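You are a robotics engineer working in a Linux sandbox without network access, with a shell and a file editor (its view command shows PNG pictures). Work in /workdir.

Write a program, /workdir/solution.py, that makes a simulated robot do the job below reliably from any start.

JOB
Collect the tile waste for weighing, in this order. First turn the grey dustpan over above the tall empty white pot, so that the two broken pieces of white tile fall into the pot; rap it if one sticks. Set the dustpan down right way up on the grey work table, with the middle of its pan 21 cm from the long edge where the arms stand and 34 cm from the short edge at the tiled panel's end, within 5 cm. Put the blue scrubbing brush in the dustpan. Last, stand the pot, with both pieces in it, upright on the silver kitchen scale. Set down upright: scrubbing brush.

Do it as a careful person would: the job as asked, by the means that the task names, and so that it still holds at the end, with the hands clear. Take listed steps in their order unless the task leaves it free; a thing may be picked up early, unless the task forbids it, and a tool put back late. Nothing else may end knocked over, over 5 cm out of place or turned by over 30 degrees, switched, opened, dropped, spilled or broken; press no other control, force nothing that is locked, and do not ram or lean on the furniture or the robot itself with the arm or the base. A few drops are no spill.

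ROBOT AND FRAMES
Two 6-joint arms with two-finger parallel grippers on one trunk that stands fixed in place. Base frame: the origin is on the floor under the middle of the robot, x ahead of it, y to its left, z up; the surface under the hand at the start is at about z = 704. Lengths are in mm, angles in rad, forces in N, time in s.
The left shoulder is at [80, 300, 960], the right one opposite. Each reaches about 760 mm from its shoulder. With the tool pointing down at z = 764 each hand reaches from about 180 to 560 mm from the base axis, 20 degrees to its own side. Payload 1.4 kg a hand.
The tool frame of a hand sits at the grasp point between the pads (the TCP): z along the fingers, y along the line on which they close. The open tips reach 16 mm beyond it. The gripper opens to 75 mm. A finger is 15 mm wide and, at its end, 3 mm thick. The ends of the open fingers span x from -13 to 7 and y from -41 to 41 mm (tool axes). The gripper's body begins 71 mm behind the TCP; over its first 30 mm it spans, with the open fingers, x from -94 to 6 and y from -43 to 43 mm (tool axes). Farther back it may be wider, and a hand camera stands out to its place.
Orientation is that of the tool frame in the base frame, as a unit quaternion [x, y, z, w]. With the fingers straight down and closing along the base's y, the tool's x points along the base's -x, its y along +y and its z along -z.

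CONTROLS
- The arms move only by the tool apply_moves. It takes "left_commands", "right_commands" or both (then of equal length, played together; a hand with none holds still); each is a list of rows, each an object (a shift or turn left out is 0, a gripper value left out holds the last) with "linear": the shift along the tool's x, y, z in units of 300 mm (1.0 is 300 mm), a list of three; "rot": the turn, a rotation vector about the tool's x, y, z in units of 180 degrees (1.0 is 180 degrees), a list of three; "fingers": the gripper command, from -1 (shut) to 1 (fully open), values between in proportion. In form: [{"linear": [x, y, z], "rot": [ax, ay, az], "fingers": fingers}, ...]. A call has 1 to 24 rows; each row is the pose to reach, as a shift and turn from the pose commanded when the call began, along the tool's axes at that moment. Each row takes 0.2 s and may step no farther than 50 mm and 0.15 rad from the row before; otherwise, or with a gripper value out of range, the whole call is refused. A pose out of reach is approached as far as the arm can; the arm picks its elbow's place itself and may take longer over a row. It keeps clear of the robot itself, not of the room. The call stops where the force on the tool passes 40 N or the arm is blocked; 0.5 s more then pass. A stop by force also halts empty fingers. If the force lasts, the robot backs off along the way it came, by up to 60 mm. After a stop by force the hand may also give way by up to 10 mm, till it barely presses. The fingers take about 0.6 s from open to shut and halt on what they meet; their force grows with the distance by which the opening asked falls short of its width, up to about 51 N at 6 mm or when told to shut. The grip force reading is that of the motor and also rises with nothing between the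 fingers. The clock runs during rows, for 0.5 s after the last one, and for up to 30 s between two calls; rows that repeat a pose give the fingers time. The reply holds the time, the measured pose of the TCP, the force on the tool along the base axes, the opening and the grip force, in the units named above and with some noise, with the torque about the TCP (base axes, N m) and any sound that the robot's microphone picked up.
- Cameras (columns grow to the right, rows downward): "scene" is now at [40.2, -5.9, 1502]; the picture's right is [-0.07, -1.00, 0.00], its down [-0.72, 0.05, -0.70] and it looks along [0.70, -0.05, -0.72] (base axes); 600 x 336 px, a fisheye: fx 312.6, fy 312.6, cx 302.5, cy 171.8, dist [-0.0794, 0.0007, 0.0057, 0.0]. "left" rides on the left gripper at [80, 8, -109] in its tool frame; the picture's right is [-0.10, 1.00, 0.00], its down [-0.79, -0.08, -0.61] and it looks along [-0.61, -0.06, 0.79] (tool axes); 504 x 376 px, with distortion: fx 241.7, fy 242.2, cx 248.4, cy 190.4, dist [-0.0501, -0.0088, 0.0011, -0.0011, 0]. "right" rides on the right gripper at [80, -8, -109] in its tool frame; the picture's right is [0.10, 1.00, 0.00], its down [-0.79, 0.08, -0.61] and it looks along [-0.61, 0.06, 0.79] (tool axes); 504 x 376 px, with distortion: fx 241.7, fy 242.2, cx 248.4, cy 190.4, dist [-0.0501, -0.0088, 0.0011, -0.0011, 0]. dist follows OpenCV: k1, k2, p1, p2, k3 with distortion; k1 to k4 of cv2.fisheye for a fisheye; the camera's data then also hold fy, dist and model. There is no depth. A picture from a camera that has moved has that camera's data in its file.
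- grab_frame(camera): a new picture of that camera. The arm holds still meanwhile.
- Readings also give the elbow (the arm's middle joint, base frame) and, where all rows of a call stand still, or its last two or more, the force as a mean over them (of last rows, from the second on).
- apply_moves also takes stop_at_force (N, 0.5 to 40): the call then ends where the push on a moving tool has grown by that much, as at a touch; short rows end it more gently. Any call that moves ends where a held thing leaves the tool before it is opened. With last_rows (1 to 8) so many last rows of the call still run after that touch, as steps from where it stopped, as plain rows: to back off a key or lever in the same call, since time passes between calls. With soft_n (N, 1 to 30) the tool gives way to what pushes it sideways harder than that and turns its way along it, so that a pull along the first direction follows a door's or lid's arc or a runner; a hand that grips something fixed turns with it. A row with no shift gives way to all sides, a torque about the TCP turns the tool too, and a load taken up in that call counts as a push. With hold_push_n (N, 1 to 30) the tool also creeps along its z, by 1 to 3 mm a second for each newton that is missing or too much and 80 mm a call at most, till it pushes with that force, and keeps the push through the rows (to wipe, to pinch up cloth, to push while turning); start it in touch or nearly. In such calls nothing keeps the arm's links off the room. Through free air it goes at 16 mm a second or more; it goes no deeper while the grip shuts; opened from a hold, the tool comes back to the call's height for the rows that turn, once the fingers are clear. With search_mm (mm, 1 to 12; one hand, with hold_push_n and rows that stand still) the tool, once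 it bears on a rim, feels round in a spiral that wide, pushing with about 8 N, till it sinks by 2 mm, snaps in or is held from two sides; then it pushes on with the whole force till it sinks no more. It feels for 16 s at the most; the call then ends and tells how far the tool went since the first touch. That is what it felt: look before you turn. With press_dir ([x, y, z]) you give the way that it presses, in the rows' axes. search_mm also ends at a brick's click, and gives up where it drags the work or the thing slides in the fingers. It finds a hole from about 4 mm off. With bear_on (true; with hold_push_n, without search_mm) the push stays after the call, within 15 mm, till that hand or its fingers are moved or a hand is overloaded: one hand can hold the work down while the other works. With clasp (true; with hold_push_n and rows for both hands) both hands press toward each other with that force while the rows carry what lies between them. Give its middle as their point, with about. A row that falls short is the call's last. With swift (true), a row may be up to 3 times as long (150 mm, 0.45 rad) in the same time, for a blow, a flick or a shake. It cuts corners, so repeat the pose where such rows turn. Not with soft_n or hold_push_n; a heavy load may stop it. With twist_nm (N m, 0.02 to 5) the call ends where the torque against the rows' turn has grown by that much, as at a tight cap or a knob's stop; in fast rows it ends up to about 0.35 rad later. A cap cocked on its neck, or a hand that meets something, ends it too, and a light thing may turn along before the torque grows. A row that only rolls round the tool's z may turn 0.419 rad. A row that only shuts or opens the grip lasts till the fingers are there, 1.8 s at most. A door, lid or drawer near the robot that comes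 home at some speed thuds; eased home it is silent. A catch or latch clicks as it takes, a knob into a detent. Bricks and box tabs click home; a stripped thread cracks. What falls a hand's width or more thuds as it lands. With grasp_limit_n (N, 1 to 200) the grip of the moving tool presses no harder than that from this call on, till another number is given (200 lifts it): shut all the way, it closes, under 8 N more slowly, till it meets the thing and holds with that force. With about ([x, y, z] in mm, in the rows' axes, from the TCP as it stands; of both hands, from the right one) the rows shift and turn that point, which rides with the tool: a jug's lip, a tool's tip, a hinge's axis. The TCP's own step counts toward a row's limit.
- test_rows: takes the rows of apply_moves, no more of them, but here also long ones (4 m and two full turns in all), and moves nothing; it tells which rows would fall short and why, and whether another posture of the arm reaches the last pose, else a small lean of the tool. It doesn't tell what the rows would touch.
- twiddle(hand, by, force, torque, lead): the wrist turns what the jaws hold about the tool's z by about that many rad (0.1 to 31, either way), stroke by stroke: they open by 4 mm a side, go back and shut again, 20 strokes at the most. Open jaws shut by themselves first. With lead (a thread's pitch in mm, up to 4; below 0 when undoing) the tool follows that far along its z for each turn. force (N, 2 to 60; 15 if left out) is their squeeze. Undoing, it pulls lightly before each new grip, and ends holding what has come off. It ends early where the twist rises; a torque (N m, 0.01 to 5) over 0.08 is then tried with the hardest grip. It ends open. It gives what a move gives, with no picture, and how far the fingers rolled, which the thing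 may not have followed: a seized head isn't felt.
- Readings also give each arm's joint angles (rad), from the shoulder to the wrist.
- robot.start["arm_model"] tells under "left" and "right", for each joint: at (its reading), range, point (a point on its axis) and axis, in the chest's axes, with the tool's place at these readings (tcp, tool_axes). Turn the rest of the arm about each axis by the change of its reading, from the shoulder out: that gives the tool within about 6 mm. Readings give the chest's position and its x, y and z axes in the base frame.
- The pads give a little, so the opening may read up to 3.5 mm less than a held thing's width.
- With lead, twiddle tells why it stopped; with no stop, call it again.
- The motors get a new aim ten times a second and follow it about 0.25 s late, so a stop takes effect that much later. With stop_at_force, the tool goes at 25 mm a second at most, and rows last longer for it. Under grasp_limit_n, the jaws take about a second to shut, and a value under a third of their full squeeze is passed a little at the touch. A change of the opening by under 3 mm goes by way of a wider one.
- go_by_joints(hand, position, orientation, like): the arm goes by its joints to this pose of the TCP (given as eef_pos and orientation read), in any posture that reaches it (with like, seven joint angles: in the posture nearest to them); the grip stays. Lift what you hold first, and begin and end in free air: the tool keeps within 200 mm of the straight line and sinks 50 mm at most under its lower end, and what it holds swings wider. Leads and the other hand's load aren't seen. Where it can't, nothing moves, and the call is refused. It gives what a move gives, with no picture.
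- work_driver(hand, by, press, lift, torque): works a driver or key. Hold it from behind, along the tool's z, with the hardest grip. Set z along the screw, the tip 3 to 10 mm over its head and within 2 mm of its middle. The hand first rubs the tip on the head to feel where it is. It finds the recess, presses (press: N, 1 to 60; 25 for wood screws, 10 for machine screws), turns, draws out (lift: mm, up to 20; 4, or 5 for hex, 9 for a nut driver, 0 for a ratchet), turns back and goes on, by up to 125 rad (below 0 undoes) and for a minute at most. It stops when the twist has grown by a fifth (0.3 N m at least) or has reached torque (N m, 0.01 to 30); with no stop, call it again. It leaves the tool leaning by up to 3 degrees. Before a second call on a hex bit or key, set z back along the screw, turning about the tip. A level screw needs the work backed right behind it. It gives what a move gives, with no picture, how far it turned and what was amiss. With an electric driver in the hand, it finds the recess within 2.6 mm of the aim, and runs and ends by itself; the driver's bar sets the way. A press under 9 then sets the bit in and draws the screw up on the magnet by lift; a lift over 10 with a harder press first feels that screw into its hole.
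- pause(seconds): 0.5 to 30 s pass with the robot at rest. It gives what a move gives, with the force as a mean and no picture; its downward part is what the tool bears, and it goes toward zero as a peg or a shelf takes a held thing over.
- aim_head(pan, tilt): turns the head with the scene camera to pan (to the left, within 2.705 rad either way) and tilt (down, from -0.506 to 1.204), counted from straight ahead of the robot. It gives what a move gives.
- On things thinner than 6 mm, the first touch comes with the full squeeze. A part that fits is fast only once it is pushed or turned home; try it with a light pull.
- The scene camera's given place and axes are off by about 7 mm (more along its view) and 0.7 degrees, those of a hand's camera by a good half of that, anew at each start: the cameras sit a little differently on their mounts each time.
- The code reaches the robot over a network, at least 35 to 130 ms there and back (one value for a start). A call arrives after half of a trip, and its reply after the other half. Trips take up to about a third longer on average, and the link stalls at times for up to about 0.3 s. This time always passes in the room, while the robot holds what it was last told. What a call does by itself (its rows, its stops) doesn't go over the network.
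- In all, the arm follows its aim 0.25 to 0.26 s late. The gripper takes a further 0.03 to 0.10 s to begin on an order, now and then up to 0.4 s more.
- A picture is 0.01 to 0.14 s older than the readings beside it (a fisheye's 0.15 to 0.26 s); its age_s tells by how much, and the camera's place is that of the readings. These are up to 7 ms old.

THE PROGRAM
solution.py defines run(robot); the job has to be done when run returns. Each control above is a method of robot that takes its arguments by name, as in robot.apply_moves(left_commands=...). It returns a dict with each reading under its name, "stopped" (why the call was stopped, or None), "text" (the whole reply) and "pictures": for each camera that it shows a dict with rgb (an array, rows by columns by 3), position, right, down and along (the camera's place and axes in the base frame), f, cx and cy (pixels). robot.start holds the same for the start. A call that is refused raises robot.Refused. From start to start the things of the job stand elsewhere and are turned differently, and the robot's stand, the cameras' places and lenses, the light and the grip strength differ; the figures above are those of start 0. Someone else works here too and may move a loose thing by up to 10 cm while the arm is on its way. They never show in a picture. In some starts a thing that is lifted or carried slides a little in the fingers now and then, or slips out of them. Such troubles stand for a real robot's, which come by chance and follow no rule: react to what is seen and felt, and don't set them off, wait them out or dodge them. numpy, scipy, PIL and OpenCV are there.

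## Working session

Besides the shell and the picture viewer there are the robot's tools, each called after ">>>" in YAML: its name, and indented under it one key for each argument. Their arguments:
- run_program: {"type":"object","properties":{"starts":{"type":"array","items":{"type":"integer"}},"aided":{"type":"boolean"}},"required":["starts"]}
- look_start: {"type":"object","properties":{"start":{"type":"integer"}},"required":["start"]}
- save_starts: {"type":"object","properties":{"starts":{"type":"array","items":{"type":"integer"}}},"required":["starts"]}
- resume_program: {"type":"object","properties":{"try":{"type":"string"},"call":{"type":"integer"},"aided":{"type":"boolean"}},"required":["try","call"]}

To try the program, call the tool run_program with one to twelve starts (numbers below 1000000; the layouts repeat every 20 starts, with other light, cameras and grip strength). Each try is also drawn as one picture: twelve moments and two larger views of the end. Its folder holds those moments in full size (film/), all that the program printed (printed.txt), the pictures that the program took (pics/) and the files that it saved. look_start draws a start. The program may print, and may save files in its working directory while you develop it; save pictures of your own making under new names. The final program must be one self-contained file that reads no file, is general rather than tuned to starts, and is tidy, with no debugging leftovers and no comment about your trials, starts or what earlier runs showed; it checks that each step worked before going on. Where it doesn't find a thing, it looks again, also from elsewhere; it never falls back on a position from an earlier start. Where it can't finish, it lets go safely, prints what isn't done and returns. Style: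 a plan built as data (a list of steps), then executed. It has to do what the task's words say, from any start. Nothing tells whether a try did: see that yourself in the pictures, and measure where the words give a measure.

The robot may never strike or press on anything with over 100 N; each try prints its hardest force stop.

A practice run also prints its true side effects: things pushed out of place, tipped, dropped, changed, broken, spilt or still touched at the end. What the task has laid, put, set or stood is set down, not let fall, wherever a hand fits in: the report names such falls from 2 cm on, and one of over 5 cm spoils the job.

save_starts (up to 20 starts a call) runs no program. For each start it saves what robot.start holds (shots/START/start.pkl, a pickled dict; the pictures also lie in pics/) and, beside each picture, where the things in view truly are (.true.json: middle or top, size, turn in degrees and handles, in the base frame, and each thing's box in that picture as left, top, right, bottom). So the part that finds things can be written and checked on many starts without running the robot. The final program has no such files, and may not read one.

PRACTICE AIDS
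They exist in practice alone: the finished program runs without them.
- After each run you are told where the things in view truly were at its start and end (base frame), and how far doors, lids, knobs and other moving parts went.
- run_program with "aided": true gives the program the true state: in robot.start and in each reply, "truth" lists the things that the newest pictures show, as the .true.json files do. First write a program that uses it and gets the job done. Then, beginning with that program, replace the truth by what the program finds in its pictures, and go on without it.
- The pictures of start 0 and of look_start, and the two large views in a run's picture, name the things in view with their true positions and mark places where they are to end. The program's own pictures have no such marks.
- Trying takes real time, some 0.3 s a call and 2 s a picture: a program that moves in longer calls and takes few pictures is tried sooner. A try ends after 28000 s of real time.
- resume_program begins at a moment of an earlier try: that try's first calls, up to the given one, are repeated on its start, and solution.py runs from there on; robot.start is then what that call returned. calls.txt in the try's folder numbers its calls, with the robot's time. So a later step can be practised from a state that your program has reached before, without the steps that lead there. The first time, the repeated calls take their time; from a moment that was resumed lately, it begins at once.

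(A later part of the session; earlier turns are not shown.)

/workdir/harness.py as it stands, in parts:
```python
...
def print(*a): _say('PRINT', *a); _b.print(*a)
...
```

>>> run_program:
  starts: [300,301,302,303,304,305,306,307,308,309]

```text
start 300: the program ran to its end; ended at 202 s after 112 calls; force stops 0; side effects: none; picture: runs/053_start300/film.png
truly, at the start (base frame, mm): dustpan middle [442.0, 205.0, 736.0], turned 0.0 degrees; mixing pot middle [442.0, -35.0, 769.0], turned -3.0 degrees; broken tile piece middle [550.0, 162.0, 714.0], turned -90.0 degrees; broken tile piece middle [462.0, 170.0, 711.0], turned -90.0 degrees; work table front strip top [380.0, -20.0, 704.0], turned -90.0 degrees; scrubbing brush middle [342.0, 474.0, 746.0], turned -160.0 degrees; dustpan top [480.0, 205.0, 709.0], turned 0.0 degrees; kitchen scale pan top [398.0, -265.0, 722.0], turned -90.0 degrees; kitchen scale middle [380.0, -265.0, 713.0], turned -90.0 degrees; kitchen scale tare button middle [294.0, -320.0, 723.0], slid to -0.0 (shut 0.0, open 2.0); rubber mallet middle [600.0, -175.0, 733.0], turned -87.0 degrees; tiling sponge middle [630.0, 475.0, 727.0]; notched spreader middle [600.0, -574.0, 739.0], turned -86.0 degrees; suction lifter middle [380.0, -690.0, 760.0], turned -90.0 degrees
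truly, at the end (base frame, mm): dustpan middle [428.0, 244.0, 736.0], turned -2.0 degrees; mixing pot middle [411.0, -270.0, 787.0], turned -42.0 degrees; broken tile piece middle [416.0, -291.0, 734.0], turned 149.0 degrees; work table front strip top [380.0, -20.0, 704.0], turned -90.0 degrees; scrubbing brush middle [468.0, 250.0, 750.0], turned -92.0 degrees; dustpan top [466.0, 243.0, 709.0], turned -2.0 degrees; lifter lever middle [359.0, -690.0, 766.0], turned to 48.0 degrees (shut 48.0, open 0.0); suction lifter middle [380.0, -690.0, 760.0], turned -90.0 degrees; grout float middle [380.0, -870.0, 739.0], turned -98.0 degrees
truly, parts that move: kitchen scale tare button slides from 0 (shut) to 2 (open) mm: -0 at the start, -0 to -0 on the way, -0 at the end; lifter lever turns from 48 (shut) to 0 (open) degrees: 48 at the start, 48 to 48 on the way, 48 at the end
Done.

start 301: the program ran to its end; ended at 351 s after 201 calls; force stops 0; side effects: none; picture: runs/053_start301/film.png
truly, at the start (base frame, mm): dustpan middle [542.0, 70.0, 736.0], turned 0.0 degrees; mixing pot middle [516.0, -196.0, 769.0], turned -126.0 degrees; broken tile piece middle [650.0, 27.0, 714.0], turned -90.0 degrees; broken tile piece middle [562.0, 35.0, 711.0], turned -90.0 degrees; work table front strip top [480.0, -70.0, 704.0], turned -90.0 degrees; scrubbing brush middle [520.0, 443.0, 746.0], turned 116.0 degrees; dustpan top [580.0, 70.0, 709.0], turned 0.0 degrees; kitchen scale pan top [498.0, -400.0, 722.0], turned -90.0 degrees; kitchen scale middle [480.0, -400.0, 713.0], turned -90.0 degrees; kitchen scale tare button middle [394.0, -455.0, 723.0], slid to -0.0 (shut 0.0, open 2.0); rubber mallet middle [700.0, -310.0, 733.0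], turned -87.0 degrees; tiling sponge middle [730.0, 425.0, 727.0]
truly, at the end (base frame, mm): dustpan middle [521.0, 201.0, 736.0], turned 0.0 degrees; mixing pot middle [505.0, -404.0, 787.0], turned -169.0 degrees; work table front strip top [480.0, -70.0, 704.0], turned -90.0 degrees; scrubbing brush middle [576.0, 199.0, 750.0], turned 89.0 degrees; dustpan top [559.0, 200.0, 709.0], turned 0.0 degrees; kitchen scale pan top [498.0, -400.0, 722.0], turned -90.0 degrees; kitchen scale tare button middle [394.0, -455.0, 723.0], slid to -0.0 (shut 0.0, open 2.0); lifter lever middle [459.0, -740.0, 766.0], turned to 48.0 degrees (shut 48.0, open 0.0); suction lifter middle [480.0, -740.0, 760.0], turned -90.0 degrees; kitchen scale middle [480.0, -400.0, 713.0], turned -90.0 degrees
truly, parts that move: kitchen scale tare button slides from 0 (shut) to 2 (open) mm: -0 at the start, -0 to -0 on the way, -0 at the end; lifter lever turns from 48 (shut) to 0 (open) degrees: 48 at the start, 48 to 48 on the way, 48 at the end
Trouble: the pot is not where it was.
Trouble: the dustpan is not where it was.
Trouble: the brush left the fingers.
Done.

start 302: the program ran to its end; ended at 184 s after 105 calls; force stops 0; side effects: none; picture: runs/053_start302/film.png
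truly, at the start (base frame, mm): dustpan middle [442.0, 148.0, 736.0], turned 0.0 degrees; mixing pot middle [438.0, -151.0, 769.0], turned 176.0 degrees; broken tile piece middle [550.0, 105.0, 714.0], turned -90.0 degrees; broken tile piece middle [462.0, 113.0, 711.0], turned -90.0 degrees; work table front strip top [380.0, -70.0, 704.0], turned -90.0 degrees; scrubbing brush middle [320.0, 444.0, 746.0], turned -31.0 degrees; dustpan top [480.0, 148.0, 709.0], turned 0.0 degrees; kitchen scale pan top [398.0, -322.0, 722.0], turned -90.0 degrees; kitchen scale middle [380.0, -322.0, 713.0], turned -90.0 degrees; kitchen scale tare button middle [294.0, -377.0, 723.0], slid to -0.0 (shut 0.0, open 2.0); rubber mallet middle [600.0, -232.0, 733.0], turned -87.0 degrees; tiling sponge middle [630.0, 425.0, 727.0]; notched spreader middle [600.0, -624.0, 739.0], turned -86.0 degrees
truly, at the end (base frame, mm): dustpan middle [434.0, 190.0, 736.0], turned 0.0 degrees; mixing pot middle [406.0, -331.0, 787.0], turned 147.0 degrees; broken tile piece middle [406.0, -333.0, 730.0], turned 164.0 degrees; broken tile piece middle [436.0, -354.0, 749.0], turned -130.0 degrees; work table front strip top [380.0, -70.0, 704.0], turned -90.0 degrees; scrubbing brush middle [479.0, 190.0, 750.0], turned -74.0 degrees; dustpan top [472.0, 190.0, 709.0], turned 0.0 degrees; lifter lever middle [359.0, -740.0, 766.0], turned to 48.0 degrees (shut 48.0, open 0.0); suction lifter middle [380.0, -740.0, 760.0], turned -90.0 degrees; kitchen scale middle [380.0, -322.0, 713.0], turned -90.0 degrees
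truly, parts that move: kitchen scale tare button slides from 0 (shut) to 2 (open) mm: -0 at the start, -0 to -0 on the way, -0 at the end; lifter lever turns from 48 (shut) to 0 (open) degrees: 48 at the start, 48 to 48 on the way, 48 at the end
Done.

start 303: the program ran to its end; ended at 261 s after 153 calls; force stops 0; side effects: none; picture: runs/053_start303/film.png
truly, at the start (base frame, mm): dustpan middle [542.0, 15.0, 736.0], turned 0.0 degrees; mixing pot middle [500.0, -222.0, 769.0], turned 32.0 degrees; broken tile piece middle [650.0, -28.0, 714.0], turned -90.0 degrees; broken tile piece middle [562.0, -20.0, 711.0], turned -90.0 degrees; work table front strip top [480.0, -120.0, 704.0], turned -90.0 degrees; scrubbing brush middle [478.0, 392.0, 746.0], turned -26.0 degrees; dustpan top [580.0, 15.0, 709.0], turned 0.0 degrees; kitchen scale pan top [498.0, -455.0, 722.0], turned -90.0 degrees; kitchen scale middle [480.0, -455.0, 713.0], turned -90.0 degrees; kitchen scale tare button middle [394.0, -510.0, 723.0], slid to -0.0 (shut 0.0, open 2.0); rubber mallet middle [700.0, -365.0, 733.0], turned -87.0 degrees; tiling sponge middle [730.0, 375.0, 727.0]
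truly, at the end (base frame, mm): dustpan middle [524.0, 137.0, 736.0], turned 0.0 degrees; mixing pot middle [503.0, -460.0, 787.0], turned -2.0 degrees; work table front strip top [480.0, -120.0, 704.0], turned -90.0 degrees; scrubbing brush middle [577.0, 132.0, 750.0], turned -74.0 degrees; dustpan top [561.0, 137.0, 709.0], turned 0.0 degrees; kitchen scale pan top [498.0, -455.0, 722.0], turned -90.0 degrees; kitchen scale tare button middle [394.0, -510.0, 723.0], slid to -0.0 (shut 0.0, open 2.0); kitchen scale middle [480.0, -455.0, 713.0], turned -90.0 degrees; lifter lever middle [459.0, -790.0, 766.0], turned to 48.0 degrees (shut 48.0, open 0.0); suction lifter middle [480.0, -790.0, 760.0], turned -90.0 degrees
truly, parts that move: kitchen scale tare button slides from 0 (shut) to 2 (open) mm: -0 at the start, -0 to -0 on the way, -0 at the end; lifter lever turns from 48 (shut) to 0 (open) degrees: 48 at the start, 48 to 48 on the way, 48 at the end
Trouble: the brush is not where it was.
Done.

start 304: the program ran to its end; ended at 225 s after 126 calls; force stops 0; side effects: none; picture: runs/053_start304/film.png
truly, at the start (base frame, mm): dustpan middle [476.0, 150.0, 736.0], turned 0.0 degrees; mixing pot middle [442.0, -82.0, 769.0], turned 146.0 degrees; broken tile piece middle [584.0, 107.0, 714.0], turned -90.0 degrees; broken tile piece middle [496.0, 115.0, 711.0], turned -90.0 degrees; work table front strip top [380.0, -20.0, 704.0], turned -90.0 degrees; scrubbing brush middle [354.0, 495.0, 746.0], turned 179.0 degrees; dustpan top [514.0, 150.0, 709.0], turned 0.0 degrees; kitchen scale pan top [432.0, -320.0, 722.0], turned -90.0 degrees; kitchen scale middle [414.0, -320.0, 713.0], turned -90.0 degrees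; kitchen scale tare button middle [328.0, -375.0, 723.0], slid to -0.0 (shut 0.0, open 2.0); rubber mallet middle [634.0, -230.0, 733.0], turned -87.0 degrees; tiling sponge middle [630.0, 475.0, 727.0]; notched spreader middle [600.0, -574.0, 739.0], turned -86.0 degrees; suction lifter middle [380.0, -690.0, 760.0], turned -90.0 degrees
truly, at the end (base frame, mm): dustpan middle [420.0, 244.0, 736.0], turned -1.0 degrees; mixing pot middle [441.0, -326.0, 787.0], turned 112.0 degrees; work table front strip top [380.0, -20.0, 704.0], turned -90.0 degrees; scrubbing brush middle [459.0, 249.0, 750.0], turned -92.0 degrees; dustpan top [458.0, 243.0, 709.0], turned -1.0 degrees; lifter lever middle [359.0, -690.0, 766.0], turned to 48.0 degrees (shut 48.0, open 0.0); suction lifter middle [380.0, -690.0, 760.0], turned -90.0 degrees; grout float middle [380.0, -870.0, 739.0], turned -98.0 degrees; kitchen scale middle [414.0, -320.0, 713.0], turned -90.0 degrees; notched spreader middle [600.0, -574.0, 739.0], turned -86.0 degrees
truly, parts that move: kitchen scale tare button slides from 0 (shut) to 2 (open) mm: -0 at the start, -0 to -0 on the way, -0 at the end; lifter lever turns from 48 (shut) to 0 (open) degrees: 48 at the start, 48 to 48 on the way, 48 at the end
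Trouble: the brush is not where it was.
Done.

start 305: the program ran to its end; ended at 199 s after 115 calls; force stops 0; side effects: none; picture: runs/053_start305/film.png
truly, at the start (base frame, mm): dustpan middle [442.0, 256.0, 736.0], turned 0.0 degrees; mixing pot middle [429.0, -19.0, 769.0], turned -42.0 degrees; broken tile piece middle [550.0, 213.0, 714.0], turned -90.0 degrees; broken tile piece middle [462.0, 221.0, 711.0], turned -90.0 degrees; work table front strip top [380.0, -20.0, 704.0], turned -90.0 degrees; scrubbing brush middle [503.0, 505.0, 746.0], turned 85.0 degrees; dustpan top [480.0, 256.0, 709.0], turned 0.0 degrees; kitchen scale pan top [398.0, -214.0, 722.0], turned -90.0 degrees; kitchen scale middle [380.0, -214.0, 713.0], turned -90.0 degrees; kitchen scale tare button middle [294.0, -269.0, 723.0], slid to -0.0 (shut 0.0, open 2.0); rubber mallet middle [600.0, -124.0, 733.0], turned -87.0 degrees; tiling sponge middle [630.0, 475.0, 727.0]; notched spreader middle [600.0, -574.0, 739.0], turned -86.0 degrees; suction lifter middle [380.0, -690.0, 760.0], turned -90.0 degrees
truly, at the end (base frame, mm): dustpan middle [418.0, 234.0, 736.0], turned -1.0 degrees; mixing pot middle [404.0, -216.0, 787.0], turned -65.0 degrees; broken tile piece middle [435.0, -238.0, 756.0], turned -67.0 degrees; broken tile piece middle [408.0, -205.0, 730.0], turned -124.0 degrees; work table front strip top [380.0, -20.0, 704.0], turned -90.0 degrees; scrubbing brush middle [460.0, 235.0, 750.0], turned 87.0 degrees; dustpan top [456.0, 234.0, 709.0], turned -1.0 degrees; lifter lever middle [359.0, -690.0, 766.0], turned to 48.0 degrees (shut 48.0, open 0.0); suction lifter middle [380.0, -690.0, 760.0], turned -90.0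 degrees; grout float middle [380.0, -870.0, 739.0], turned -98.0 degrees; notched spreader middle [600.0, -574.0, 739.0], turned -86.0 degrees
truly, parts that move: kitchen scale tare button slides from 0 (shut) to 2 (open) mm: -0 at the start, -0 to -0 on the way, -0 at the end; lifter lever turns from 48 (shut) to 0 (open) degrees: 48 at the start, 48 to 48 on the way, 48 at the end
Done.

start 306: the program ran to its end; ended at 203 s after 113 calls; force stops 0; side effects: none; picture: runs/053_start306/film.png
truly, at the start (base frame, mm): dustpan middle [542.0, 197.0, 736.0], turned 0.0 degrees; mixing pot middle [498.0, -72.0, 769.0], turned 143.0 degrees; broken tile piece middle [650.0, 154.0, 714.0], turned -90.0 degrees; broken tile piece middle [562.0, 162.0, 711.0], turned -90.0 degrees; work table front strip top [480.0, -70.0, 704.0], turned -90.0 degrees; scrubbing brush middle [509.0, 456.0, 746.0], turned 118.0 degrees; dustpan top [580.0, 197.0, 709.0], turned 0.0 degrees; kitchen scale pan top [498.0, -273.0, 722.0], turned -90.0 degrees; kitchen scale tare button middle [394.0, -328.0, 723.0], slid to -0.0 (shut 0.0, open 2.0); kitchen scale middle [480.0, -273.0, 713.0], turned -90.0 degrees; rubber mallet middle [700.0, -183.0, 733.0], turned -87.0 degrees; tiling sponge middle [730.0, 425.0, 727.0]
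truly, at the end (base frame, mm): dustpan middle [517.0, 194.0, 736.0], turned 0.0 degrees; mixing pot middle [509.0, -278.0, 787.0], turned 115.0 degrees; work table front strip top [480.0, -70.0, 704.0], turned -90.0 degrees; scrubbing brush middle [569.0, 188.0, 750.0], turned 89.0 degrees; dustpan top [555.0, 193.0, 709.0], turned 0.0 degrees; lifter lever middle [459.0, -740.0, 766.0], turned to 48.0 degrees (shut 48.0, open 0.0); suction lifter middle [480.0, -740.0, 760.0], turned -90.0 degrees
truly, parts that move: kitchen scale tare button slides from 0 (shut) to 2 (open) mm: -0 at the start, -0 to -0 on the way, -0 at the end; lifter lever turns from 48 (shut) to 0 (open) degrees: 48 at the start, 48 to 48 on the way, 48 at the end
Done.

start 307: the program ran to its end; ended at 188 s after 106 calls; force stops 0; side effects: none; picture: runs/053_start307/film.png
truly, at the start (base frame, mm): dustpan middle [475.0, 100.0, 736.0], turned 0.0 degrees; mixing pot middle [436.0, -132.0, 769.0], turned 167.0 degrees; broken tile piece middle [583.0, 57.0, 714.0], turned -90.0 degrees; broken tile piece middle [495.0, 65.0, 711.0], turned -90.0 degrees; work table front strip top [380.0, -70.0, 704.0], turned -90.0 degrees; scrubbing brush middle [329.0, 386.0, 746.0], turned -167.0 degrees; dustpan top [513.0, 100.0, 709.0], turned 0.0 degrees; kitchen scale pan top [431.0, -370.0, 722.0], turned -90.0 degrees; kitchen scale middle [413.0, -370.0, 713.0], turned -90.0 degrees; kitchen scale tare button middle [327.0, -425.0, 723.0], slid to -0.0 (shut 0.0, open 2.0); rubber mallet middle [633.0, -280.0, 733.0], turned -87.0 degrees; tiling sponge middle [630.0, 425.0, 727.0]; notched spreader middle [600.0, -624.0, 739.0], turned -86.0 degrees
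truly, at the end (base frame, mm): dustpan middle [418.0, 188.0, 736.0], turned 0.0 degrees; mixing pot middle [439.0, -375.0, 787.0], turned 133.0 degrees; broken tile piece middle [441.0, -389.0, 737.0], turned 168.0 degrees; work table front strip top [380.0, -70.0, 704.0], turned -90.0 degrees; scrubbing brush middle [460.0, 191.0, 750.0], turned -90.0 degrees; dustpan top [456.0, 188.0, 709.0], turned 0.0 degrees; lifter lever middle [359.0, -740.0, 766.0], turned to 48.0 degrees (shut 48.0, open 0.0); suction lifter middle [380.0, -740.0, 760.0], turned -90.0 degrees; kitchen scale middle [413.0, -370.0, 713.0], turned -90.0 degrees; notched spreader middle [600.0, -624.0, 739.0], turned -86.0 degrees
truly, parts that move: kitchen scale tare button slides from 0 (shut) to 2 (open) mm: -0 at the start, -0 to -0 on the way, -0 at the end; lifter lever turns from 48 (shut) to 0 (open) degrees: 48 at the start, 48 to 48 on the way, 48 at the end
Done.

start 308: the program ran to its end; ended at 276 s after 164 calls; force stops 0; side effects: none; picture: runs/053_start308/film.png
truly, at the start (base frame, mm): dustpan middle [507.0, 50.0, 736.0], turned 0.0 degrees; mixing pot middle [448.0, -222.0, 769.0], turned 39.0 degrees; broken tile piece middle [615.0, 7.0, 714.0], turned -90.0 degrees; broken tile piece middle [527.0, 15.0, 711.0], turned -90.0 degrees; work table front strip top [480.0, -120.0, 704.0], turned -90.0 degrees; scrubbing brush middle [554.0, 377.0, 746.0], turned 155.0 degrees; dustpan top [545.0, 50.0, 709.0], turned 0.0 degrees; kitchen scale pan top [463.0, -420.0, 722.0], turned -90.0 degrees; kitchen scale middle [445.0, -420.0, 713.0], turned -90.0 degrees; kitchen scale tare button middle [359.0, -475.0, 723.0], slid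 to -0.0 (shut 0.0, open 2.0); rubber mallet middle [665.0, -330.0, 733.0], turned -87.0 degrees; tiling sponge middle [730.0, 375.0, 727.0]
truly, at the end (base frame, mm): dustpan middle [510.0, 141.0, 736.0], turned -1.0 degrees; mixing pot middle [469.0, -424.0, 787.0], turned 1.0 degrees; work table front strip top [480.0, -120.0, 704.0], turned -90.0 degrees; scrubbing brush middle [550.0, 129.0, 750.0], turned 90.0 degrees; dustpan top [548.0, 141.0, 709.0], turned -1.0 degrees; kitchen scale pan top [463.0, -420.0, 722.0], turned -90.0 degrees; kitchen scale tare button middle [359.0, -475.0, 723.0], slid to -0.0 (shut 0.0, open 2.0); kitchen scale middle [445.0, -420.0, 713.0], turned -90.0 degrees; lifter lever middle [459.0, -790.0, 766.0], turned to 48.0 degrees (shut 48.0, open 0.0); suction lifter middle [480.0, -790.0, 760.0], turned -90.0 degrees
truly, parts that move: kitchen scale tare button slides from 0 (shut) to 2 (open) mm: -0 at the start, -0 to -0 on the way, -0 at the end; lifter lever turns from 48 (shut) to 0 (open) degrees: 48 at the start, 48 to 48 on the way, 48 at the end
Trouble: the brush left the fingers.
Done.

start 309: the program ran to its end; ended at 239 s after 140 calls; force stops 0; side effects: none; picture: runs/053_start309/film.png
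truly, at the start (base frame, mm): dustpan middle [527.0, 100.0, 736.0], turned 0.0 degrees; mixing pot middle [522.0, -185.0, 769.0], turned 5.0 degrees; broken tile piece middle [635.0, 57.0, 714.0], turned -90.0 degrees; broken tile piece middle [547.0, 65.0, 711.0], turned -90.0 degrees; work table front strip top [430.0, -70.0, 704.0], turned -90.0 degrees; scrubbing brush middle [413.0, 446.0, 746.0], turned 59.0 degrees; dustpan top [565.0, 100.0, 709.0], turned 0.0 degrees; kitchen scale pan top [483.0, -370.0, 722.0], turned -90.0 degrees; kitchen scale middle [465.0, -370.0, 713.0], turned -90.0 degrees; kitchen scale tare button middle [379.0, -425.0, 723.0], slid to -0.0 (shut 0.0, open 2.0); rubber mallet middle [685.0, -280.0, 733.0], turned -87.0 degrees; tiling sponge middle [680.0, 425.0, 727.0]; notched spreader middle [650.0, -624.0, 739.0], turned -86.0 degrees
truly, at the end (base frame, mm): dustpan middle [475.0, 192.0, 736.0], turned -1.0 degrees; mixing pot middle [489.0, -375.0, 787.0], turned -18.0 degrees; work table front strip top [430.0, -70.0, 704.0], turned -90.0 degrees; scrubbing brush middle [517.0, 191.0, 750.0], turned 89.0 degrees; dustpan top [513.0, 192.0, 709.0], turned -1.0 degrees; kitchen scale pan top [483.0, -370.0, 722.0], turned -90.0 degrees; lifter lever middle [409.0, -740.0, 766.0], turned to 48.0 degrees (shut 48.0, open 0.0); kitchen scale tare button middle [379.0, -425.0, 723.0], slid to -0.0 (shut 0.0, open 2.0); suction lifter middle [430.0, -740.0, 760.0], turned -90.0 degrees; kitchen scale middle [465.0, -370.0, 713.0], turned -90.0 degrees
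truly, parts that move: kitchen scale tare button slides from 0 (shut) to 2 (open) mm: -0 at the start, -0 to -0 on the way, -0 at the end; lifter lever turns from 48 (shut) to 0 (open) degrees: 48 at the start, 48 to 48 on the way, 48 at the end
Done.
```

```bash
cd /workdir && ls runs | tail -15 && ls runs/053_start300 && ls runs/053_start300/pics | tail -20 && cmp solution.py old/final_053.py && echo same
```

```text
052_start270
052_start273
052_start274
052_start278
052_start279
053_start300
053_start301
053_start302
053_start303
053_start304
053_start305
053_start306
053_start307
053_start308
053_start309
calls.txt
film
film.png
pics
printed.txt
solution.py
083_left.json
083_left.png
088_left.json
088_left.png
098_scene.json
098_scene.png
103_right.json
103_right.png
106_right.json
106_right.png
110_right.json
110_right.png
113_right.json
113_right.png
117_scene.json
117_scene.png
119_scene.json
119_scene.png
129_scene.json
129_scene.png
same
```

```bash
cd /workdir && for s in 300 301 302 303 304 305 306 307 308 309; do echo $s; ls runs/053_start$s/pics/*.png | tail -8 | xargs -n1 basename | tr '\n' ' '; echo; cat runs/053_start$s/printed.txt | head -20; done; cat mont.py
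```

```text
300
098_scene.png 103_right.png 106_right.png 110_right.png 113_right.png 117_scene.png 119_scene.png 129_scene.png 
Done.
301
187_left.png 197_scene.png 201_right.png 205_right.png 210_right.png 214_scene.png 216_scene.png 225_scene.png 
Trouble: the pot is not where it was.
Trouble: the dustpan is not where it was.
Trouble: the brush left the fingers.
Done.
302
085_left.png 094_scene.png 099_right.png 102_right.png 106_right.png 110_scene.png 112_scene.png 120_scene.png 
Done.
303
137_left.png 146_scene.png 151_right.png 154_right.png 158_right.png 162_scene.png 164_scene.png 173_scene.png 
Trouble: the brush is not where it was.
Done.
304
113_scene.png 118_right.png 121_right.png 124_right.png 128_right.png 132_scene.png 134_scene.png 143_scene.png 
Trouble: the brush is not where it was.
Done.
305
095_left.png 106_scene.png 111_right.png 114_right.png 118_right.png 122_scene.png 124_scene.png 133_scene.png 
Done.
306
092_left.png 103_scene.png 108_right.png 111_right.png 115_right.png 119_scene.png 121_scene.png 129_scene.png 
Done.
307
085_left.png 096_scene.png 101_right.png 104_right.png 106_right.png 111_scene.png 113_scene.png 121_scene.png 
Done.
308
151_left.png 161_scene.png 166_right.png 169_right.png 171_right.png 175_scene.png 177_scene.png 185_scene.png 
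Trouble: the brush left the fingers.
Done.
309
130_scene.png 135_right.png 138_right.png 141_right.png 147_right.png 150_scene.png 152_scene.png 160_scene.png 
Done.
import sys,pickle,cv2,numpy as np
def mont(run,idx,cols=3,scale=1.0,out='pics/a.png'):
    L=pickle.load(open(f'{run}/log.pkl','rb')); ims=[]
    for i in idx:
        e=L[i]; im=e['pic']['rgb'][:,:,::-1]
        if e['cam']!='scene': im=im[::-1,::-1]
        else: im=cv2.resize(im[30:300,120:482],(504,376),interpolation=cv2.INTER_CUBIC)
        im=cv2.resize(np.ascontiguousarray(im),None,fx=scale,fy=scale,interpolation=cv2.INTER_CUBIC); cv2.putText(im,str(i),(5,20),0,.7,(0,255,255),2); ims.append(im)
    while len(ims)%cols: ims.append(ims[0]*0)
    cv2.imwrite(out,np.vstack([np.hstack(ims[i:i+cols]) for i in range(0,len(ims),cols)]))
if __name__=='__main__':
    mont(sys.argv[1],eval(sys.argv[2]),int(sys.argv[3]) if len(sys.argv)>3 else 3,float(sys.argv[4]) if len(sys.argv)>4 else 1.0)
```

View /workdir/runs/053_start301/film.png

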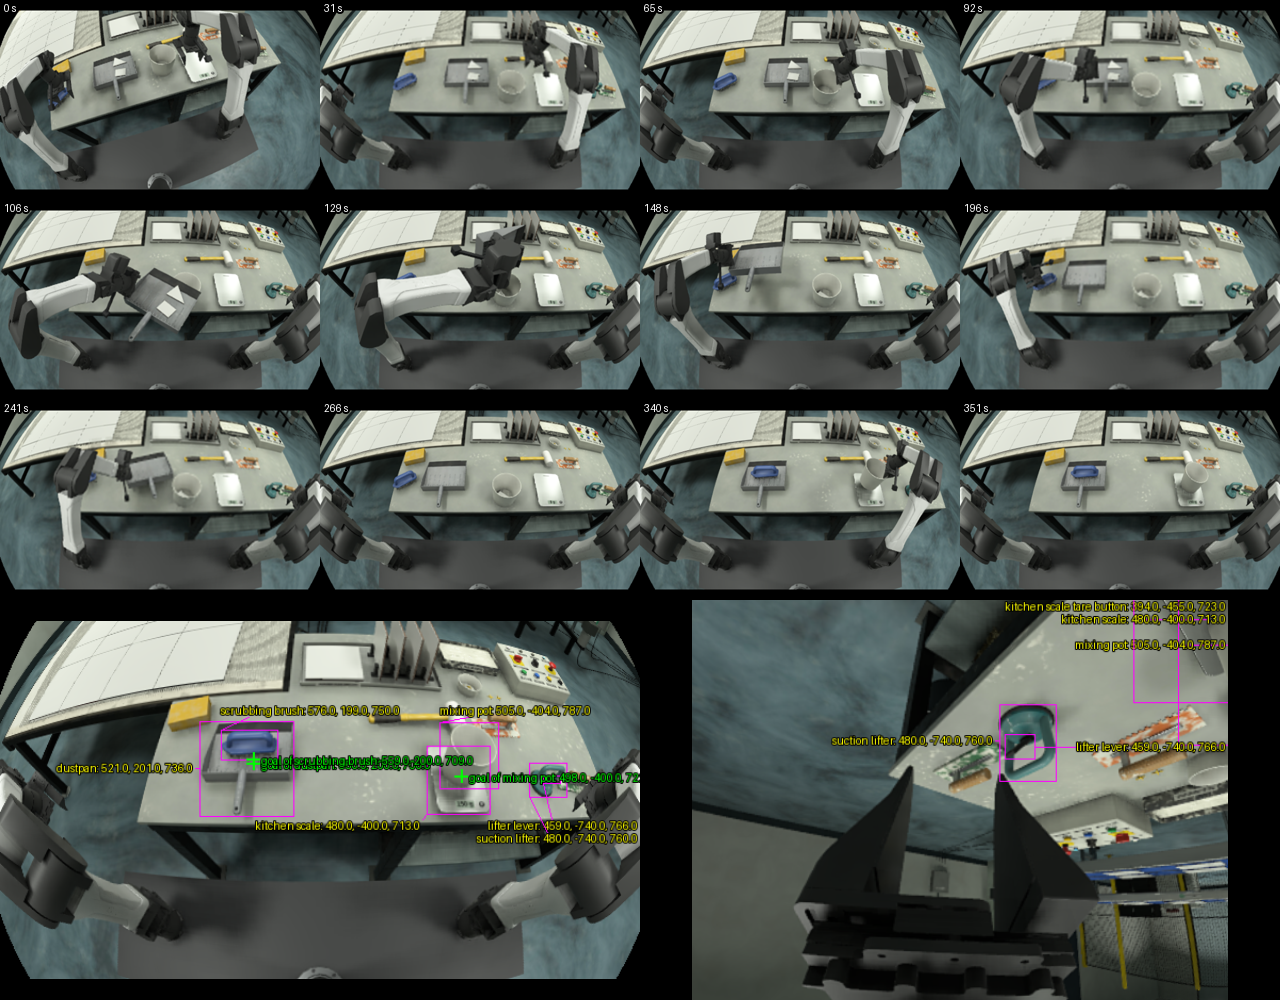

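```bash
cd /workdir && cat > potcheck.py <<'EOF'
import sys,glob,cv2,numpy as np
run=sys.argv[1]; k=int(sys.argv[2]) if len(sys.argv)>2 else -1
ims=[]
for d in sorted(glob.glob(f'runs/{run}_start*')):
    f=sorted(glob.glob(d+'/pics/*_right.png')+glob.glob(d+'/pics/*_left.png'))[k]
    im=np.ascontiguousarray(cv2.imread(f)[::-1,::-1])
    im=cv2.resize(im,None,fx=.8,fy=.8,interpolation=cv2.INTER_AREA)
    cv2.putText(im,d[-3:]+' '+f.split('/')[-1][:-4],(5,20),0,.6,(0,255,255),2); ims.append(im)
while len(ims)%4: ims.append(ims[0]*0)
cv2.imwrite('pics/potcheck.png',np.vstack([np.hstack(ims[i:i+4]) for i in range(0,len(ims),4)]))
EOF
python3 potcheck.py 053 -2
```

```text
(no output)
```

View /workdir/pics/potcheck.png

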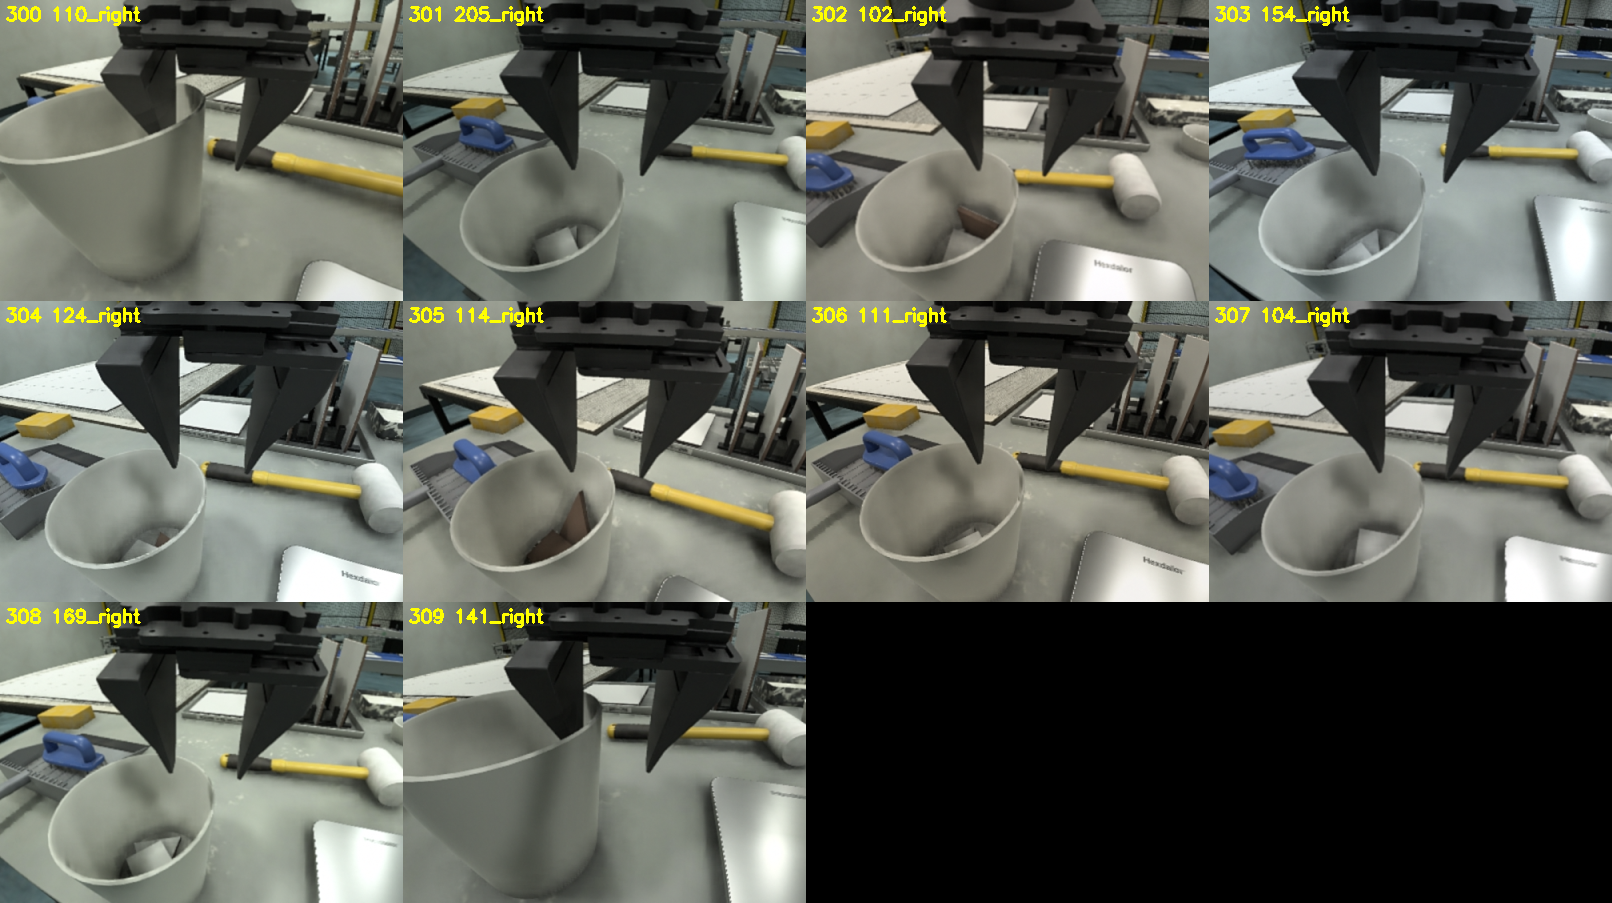

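```bash
cd /workdir && cat > potcheck2.py <<'EOF'
import sys,glob,cv2,numpy as np,json
run=sys.argv[1]
ims=[]
for d in sorted(glob.glob(f'runs/{run}_start*')):
    fs=sorted(glob.glob(d+'/pics/*.png'))
    # first right-hand picture after the last left-hand one
    li=max(i for i,f in enumerate(fs) if f.endswith('_left.png'))
    f=[f for f in fs[li:] if f.endswith('_right.png')][0]
    im=np.ascontiguousarray(cv2.imread(f)[::-1,::-1])
    im=cv2.resize(im[130:350,60:340],None,fx=1.45,fy=1.45,interpolation=cv2.INTER_CUBIC)
    cv2.putText(im,d[-3:]+' '+f.split('/')[-1][:-4],(5,20),0,.6,(0,255,255),2); ims.append(im)
while len(ims)%4: ims.append(ims[0]*0)
cv2.imwrite('pics/potcheck.png',np.vstack([np.hstack(ims[i:i+4]) for i in range(0,len(ims),4)]))
EOF
python3 potcheck2.py 053; ls runs/053_start300/film; python3 -c "
import cv2,glob
for f in sorted(glob.glob('runs/053_start300/film/*')): print(f,cv2.imread(f).shape if f.endswith('png') else '')"
```

```text
00_0s.png
01_25s.png
02_41s.png
03_60s.png
04_65s.png
05_79s.png
06_89s.png
07_102s.png
08_134s.png
09_169s.png
10_191s.png
11_202s.png
runs/053_start300/film/00_0s.png (400, 640, 3)
runs/053_start300/film/01_25s.png (400, 640, 3)
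runs/053_start300/film/02_41s.png (400, 640, 3)
runs/053_start300/film/03_60s.png (400, 640, 3)
runs/053_start300/film/04_65s.png (400, 640, 3)
runs/053_start300/film/05_79s.png (400, 640, 3)
runs/053_start300/film/06_89s.png (400, 640, 3)
runs/053_start300/film/07_102s.png (400, 640, 3)
runs/053_start300/film/08_134s.png (400, 640, 3)
runs/053_start300/film/09_169s.png (400, 640, 3)
runs/053_start300/film/10_191s.png (400, 640, 3)
runs/053_start300/film/11_202s.png (400, 640, 3)
```

View /workdir/pics/potcheck.png

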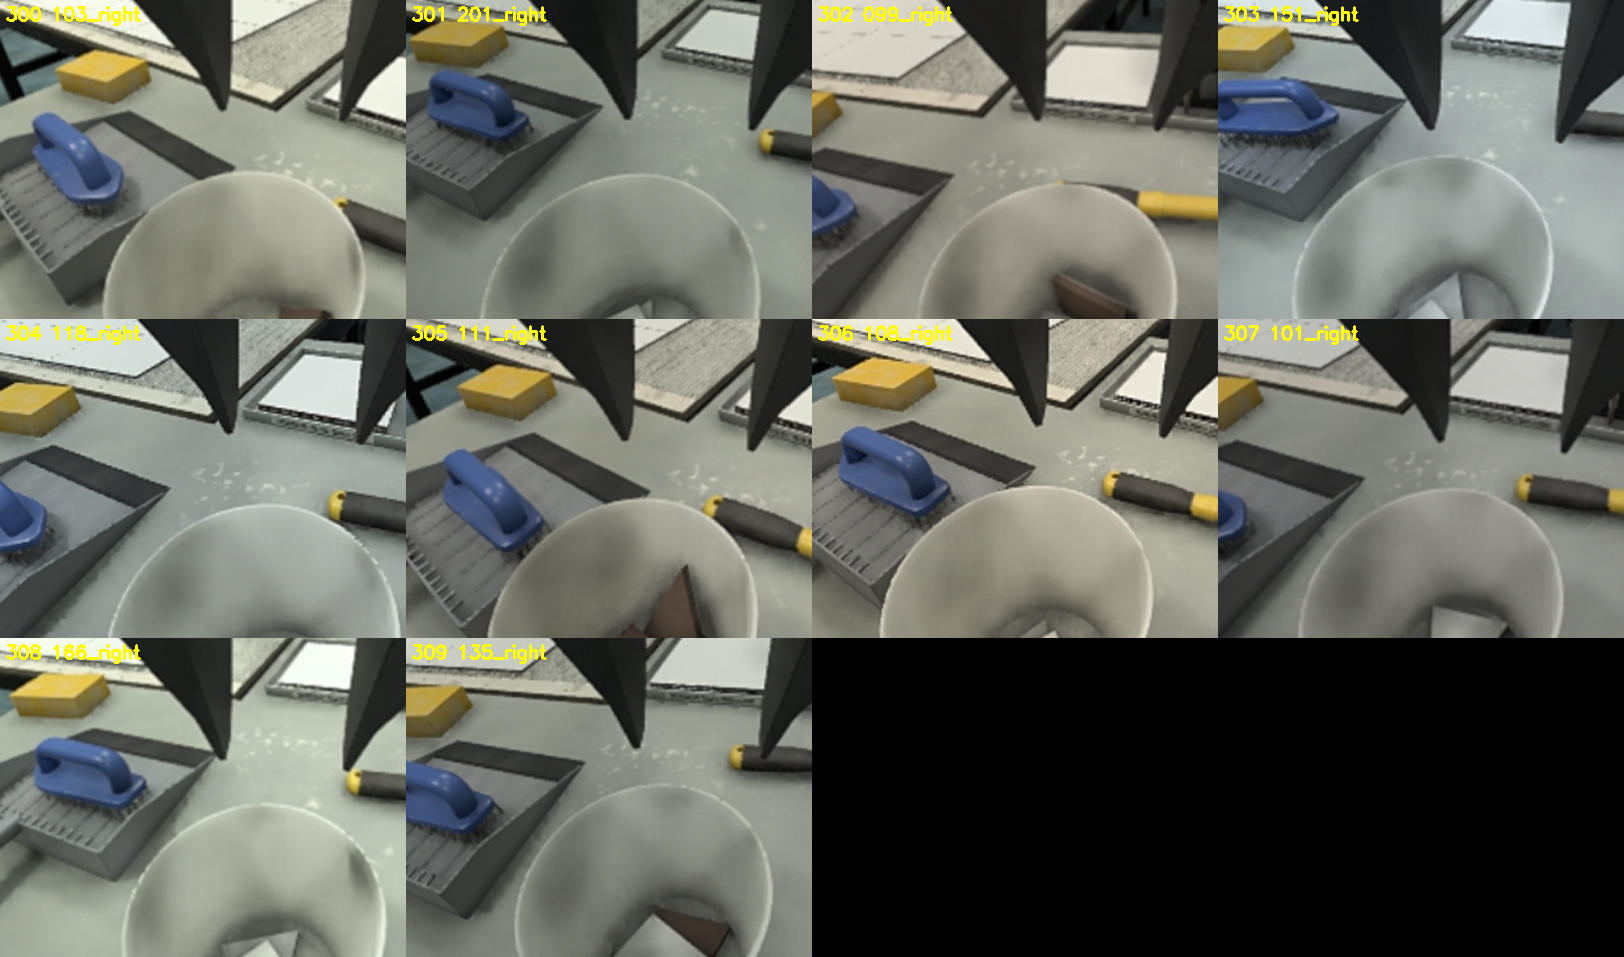

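```bash
cd /workdir && cat > potcheck2.py <<'EOF'
import sys,glob,cv2,numpy as np,json
run=sys.argv[1]
ims=[]
for d in sorted(glob.glob(f'runs/{run}_start*')):
    fs=sorted(glob.glob(d+'/pics/*.png'))
    li=max(i for i,f in enumerate(fs) if f.endswith('_left.png'))
    rs=[f for f in fs[li:] if f.endswith('_right.png')]
    a=np.ascontiguousarray(cv2.imread(rs[1])[::-1,::-1])[200:360,50:290]
    a=cv2.resize(a,(390,260),interpolation=cv2.INTER_CUBIC)
    cv2.putText(a,d[-3:]+' '+rs[1].split('/')[-1][:-4],(5,20),0,.6,(0,255,255),2)
    ims.append(a)
while len(ims)%4: ims.append(ims[0]*0)
cv2.imwrite('pics/potcheck.png',np.vstack([np.hstack(ims[i:i+4]) for i in range(0,len(ims),4)]))
ims=[]
for d in sorted(glob.glob(f'runs/{run}_start*')):
    f=sorted(glob.glob(d+'/film/*.png'))[-1]
    a=cv2.imread(f)[90:250,170:540]
    a=cv2.resize(a,None,fx=1.45,fy=1.45,interpolation=cv2.INTER_CUBIC)
    cv2.putText(a,d[-3:],(5,20),0,.6,(0,255,255),2); ims.append(a)
while len(ims)%3: ims.append(ims[0]*0)
cv2.imwrite('pics/endcheck.png',np.vstack([np.hstack(ims[i:i+3]) for i in range(0,len(ims),3)]))
EOF
python3 potcheck2.py 053
```

```text
(no output)
```

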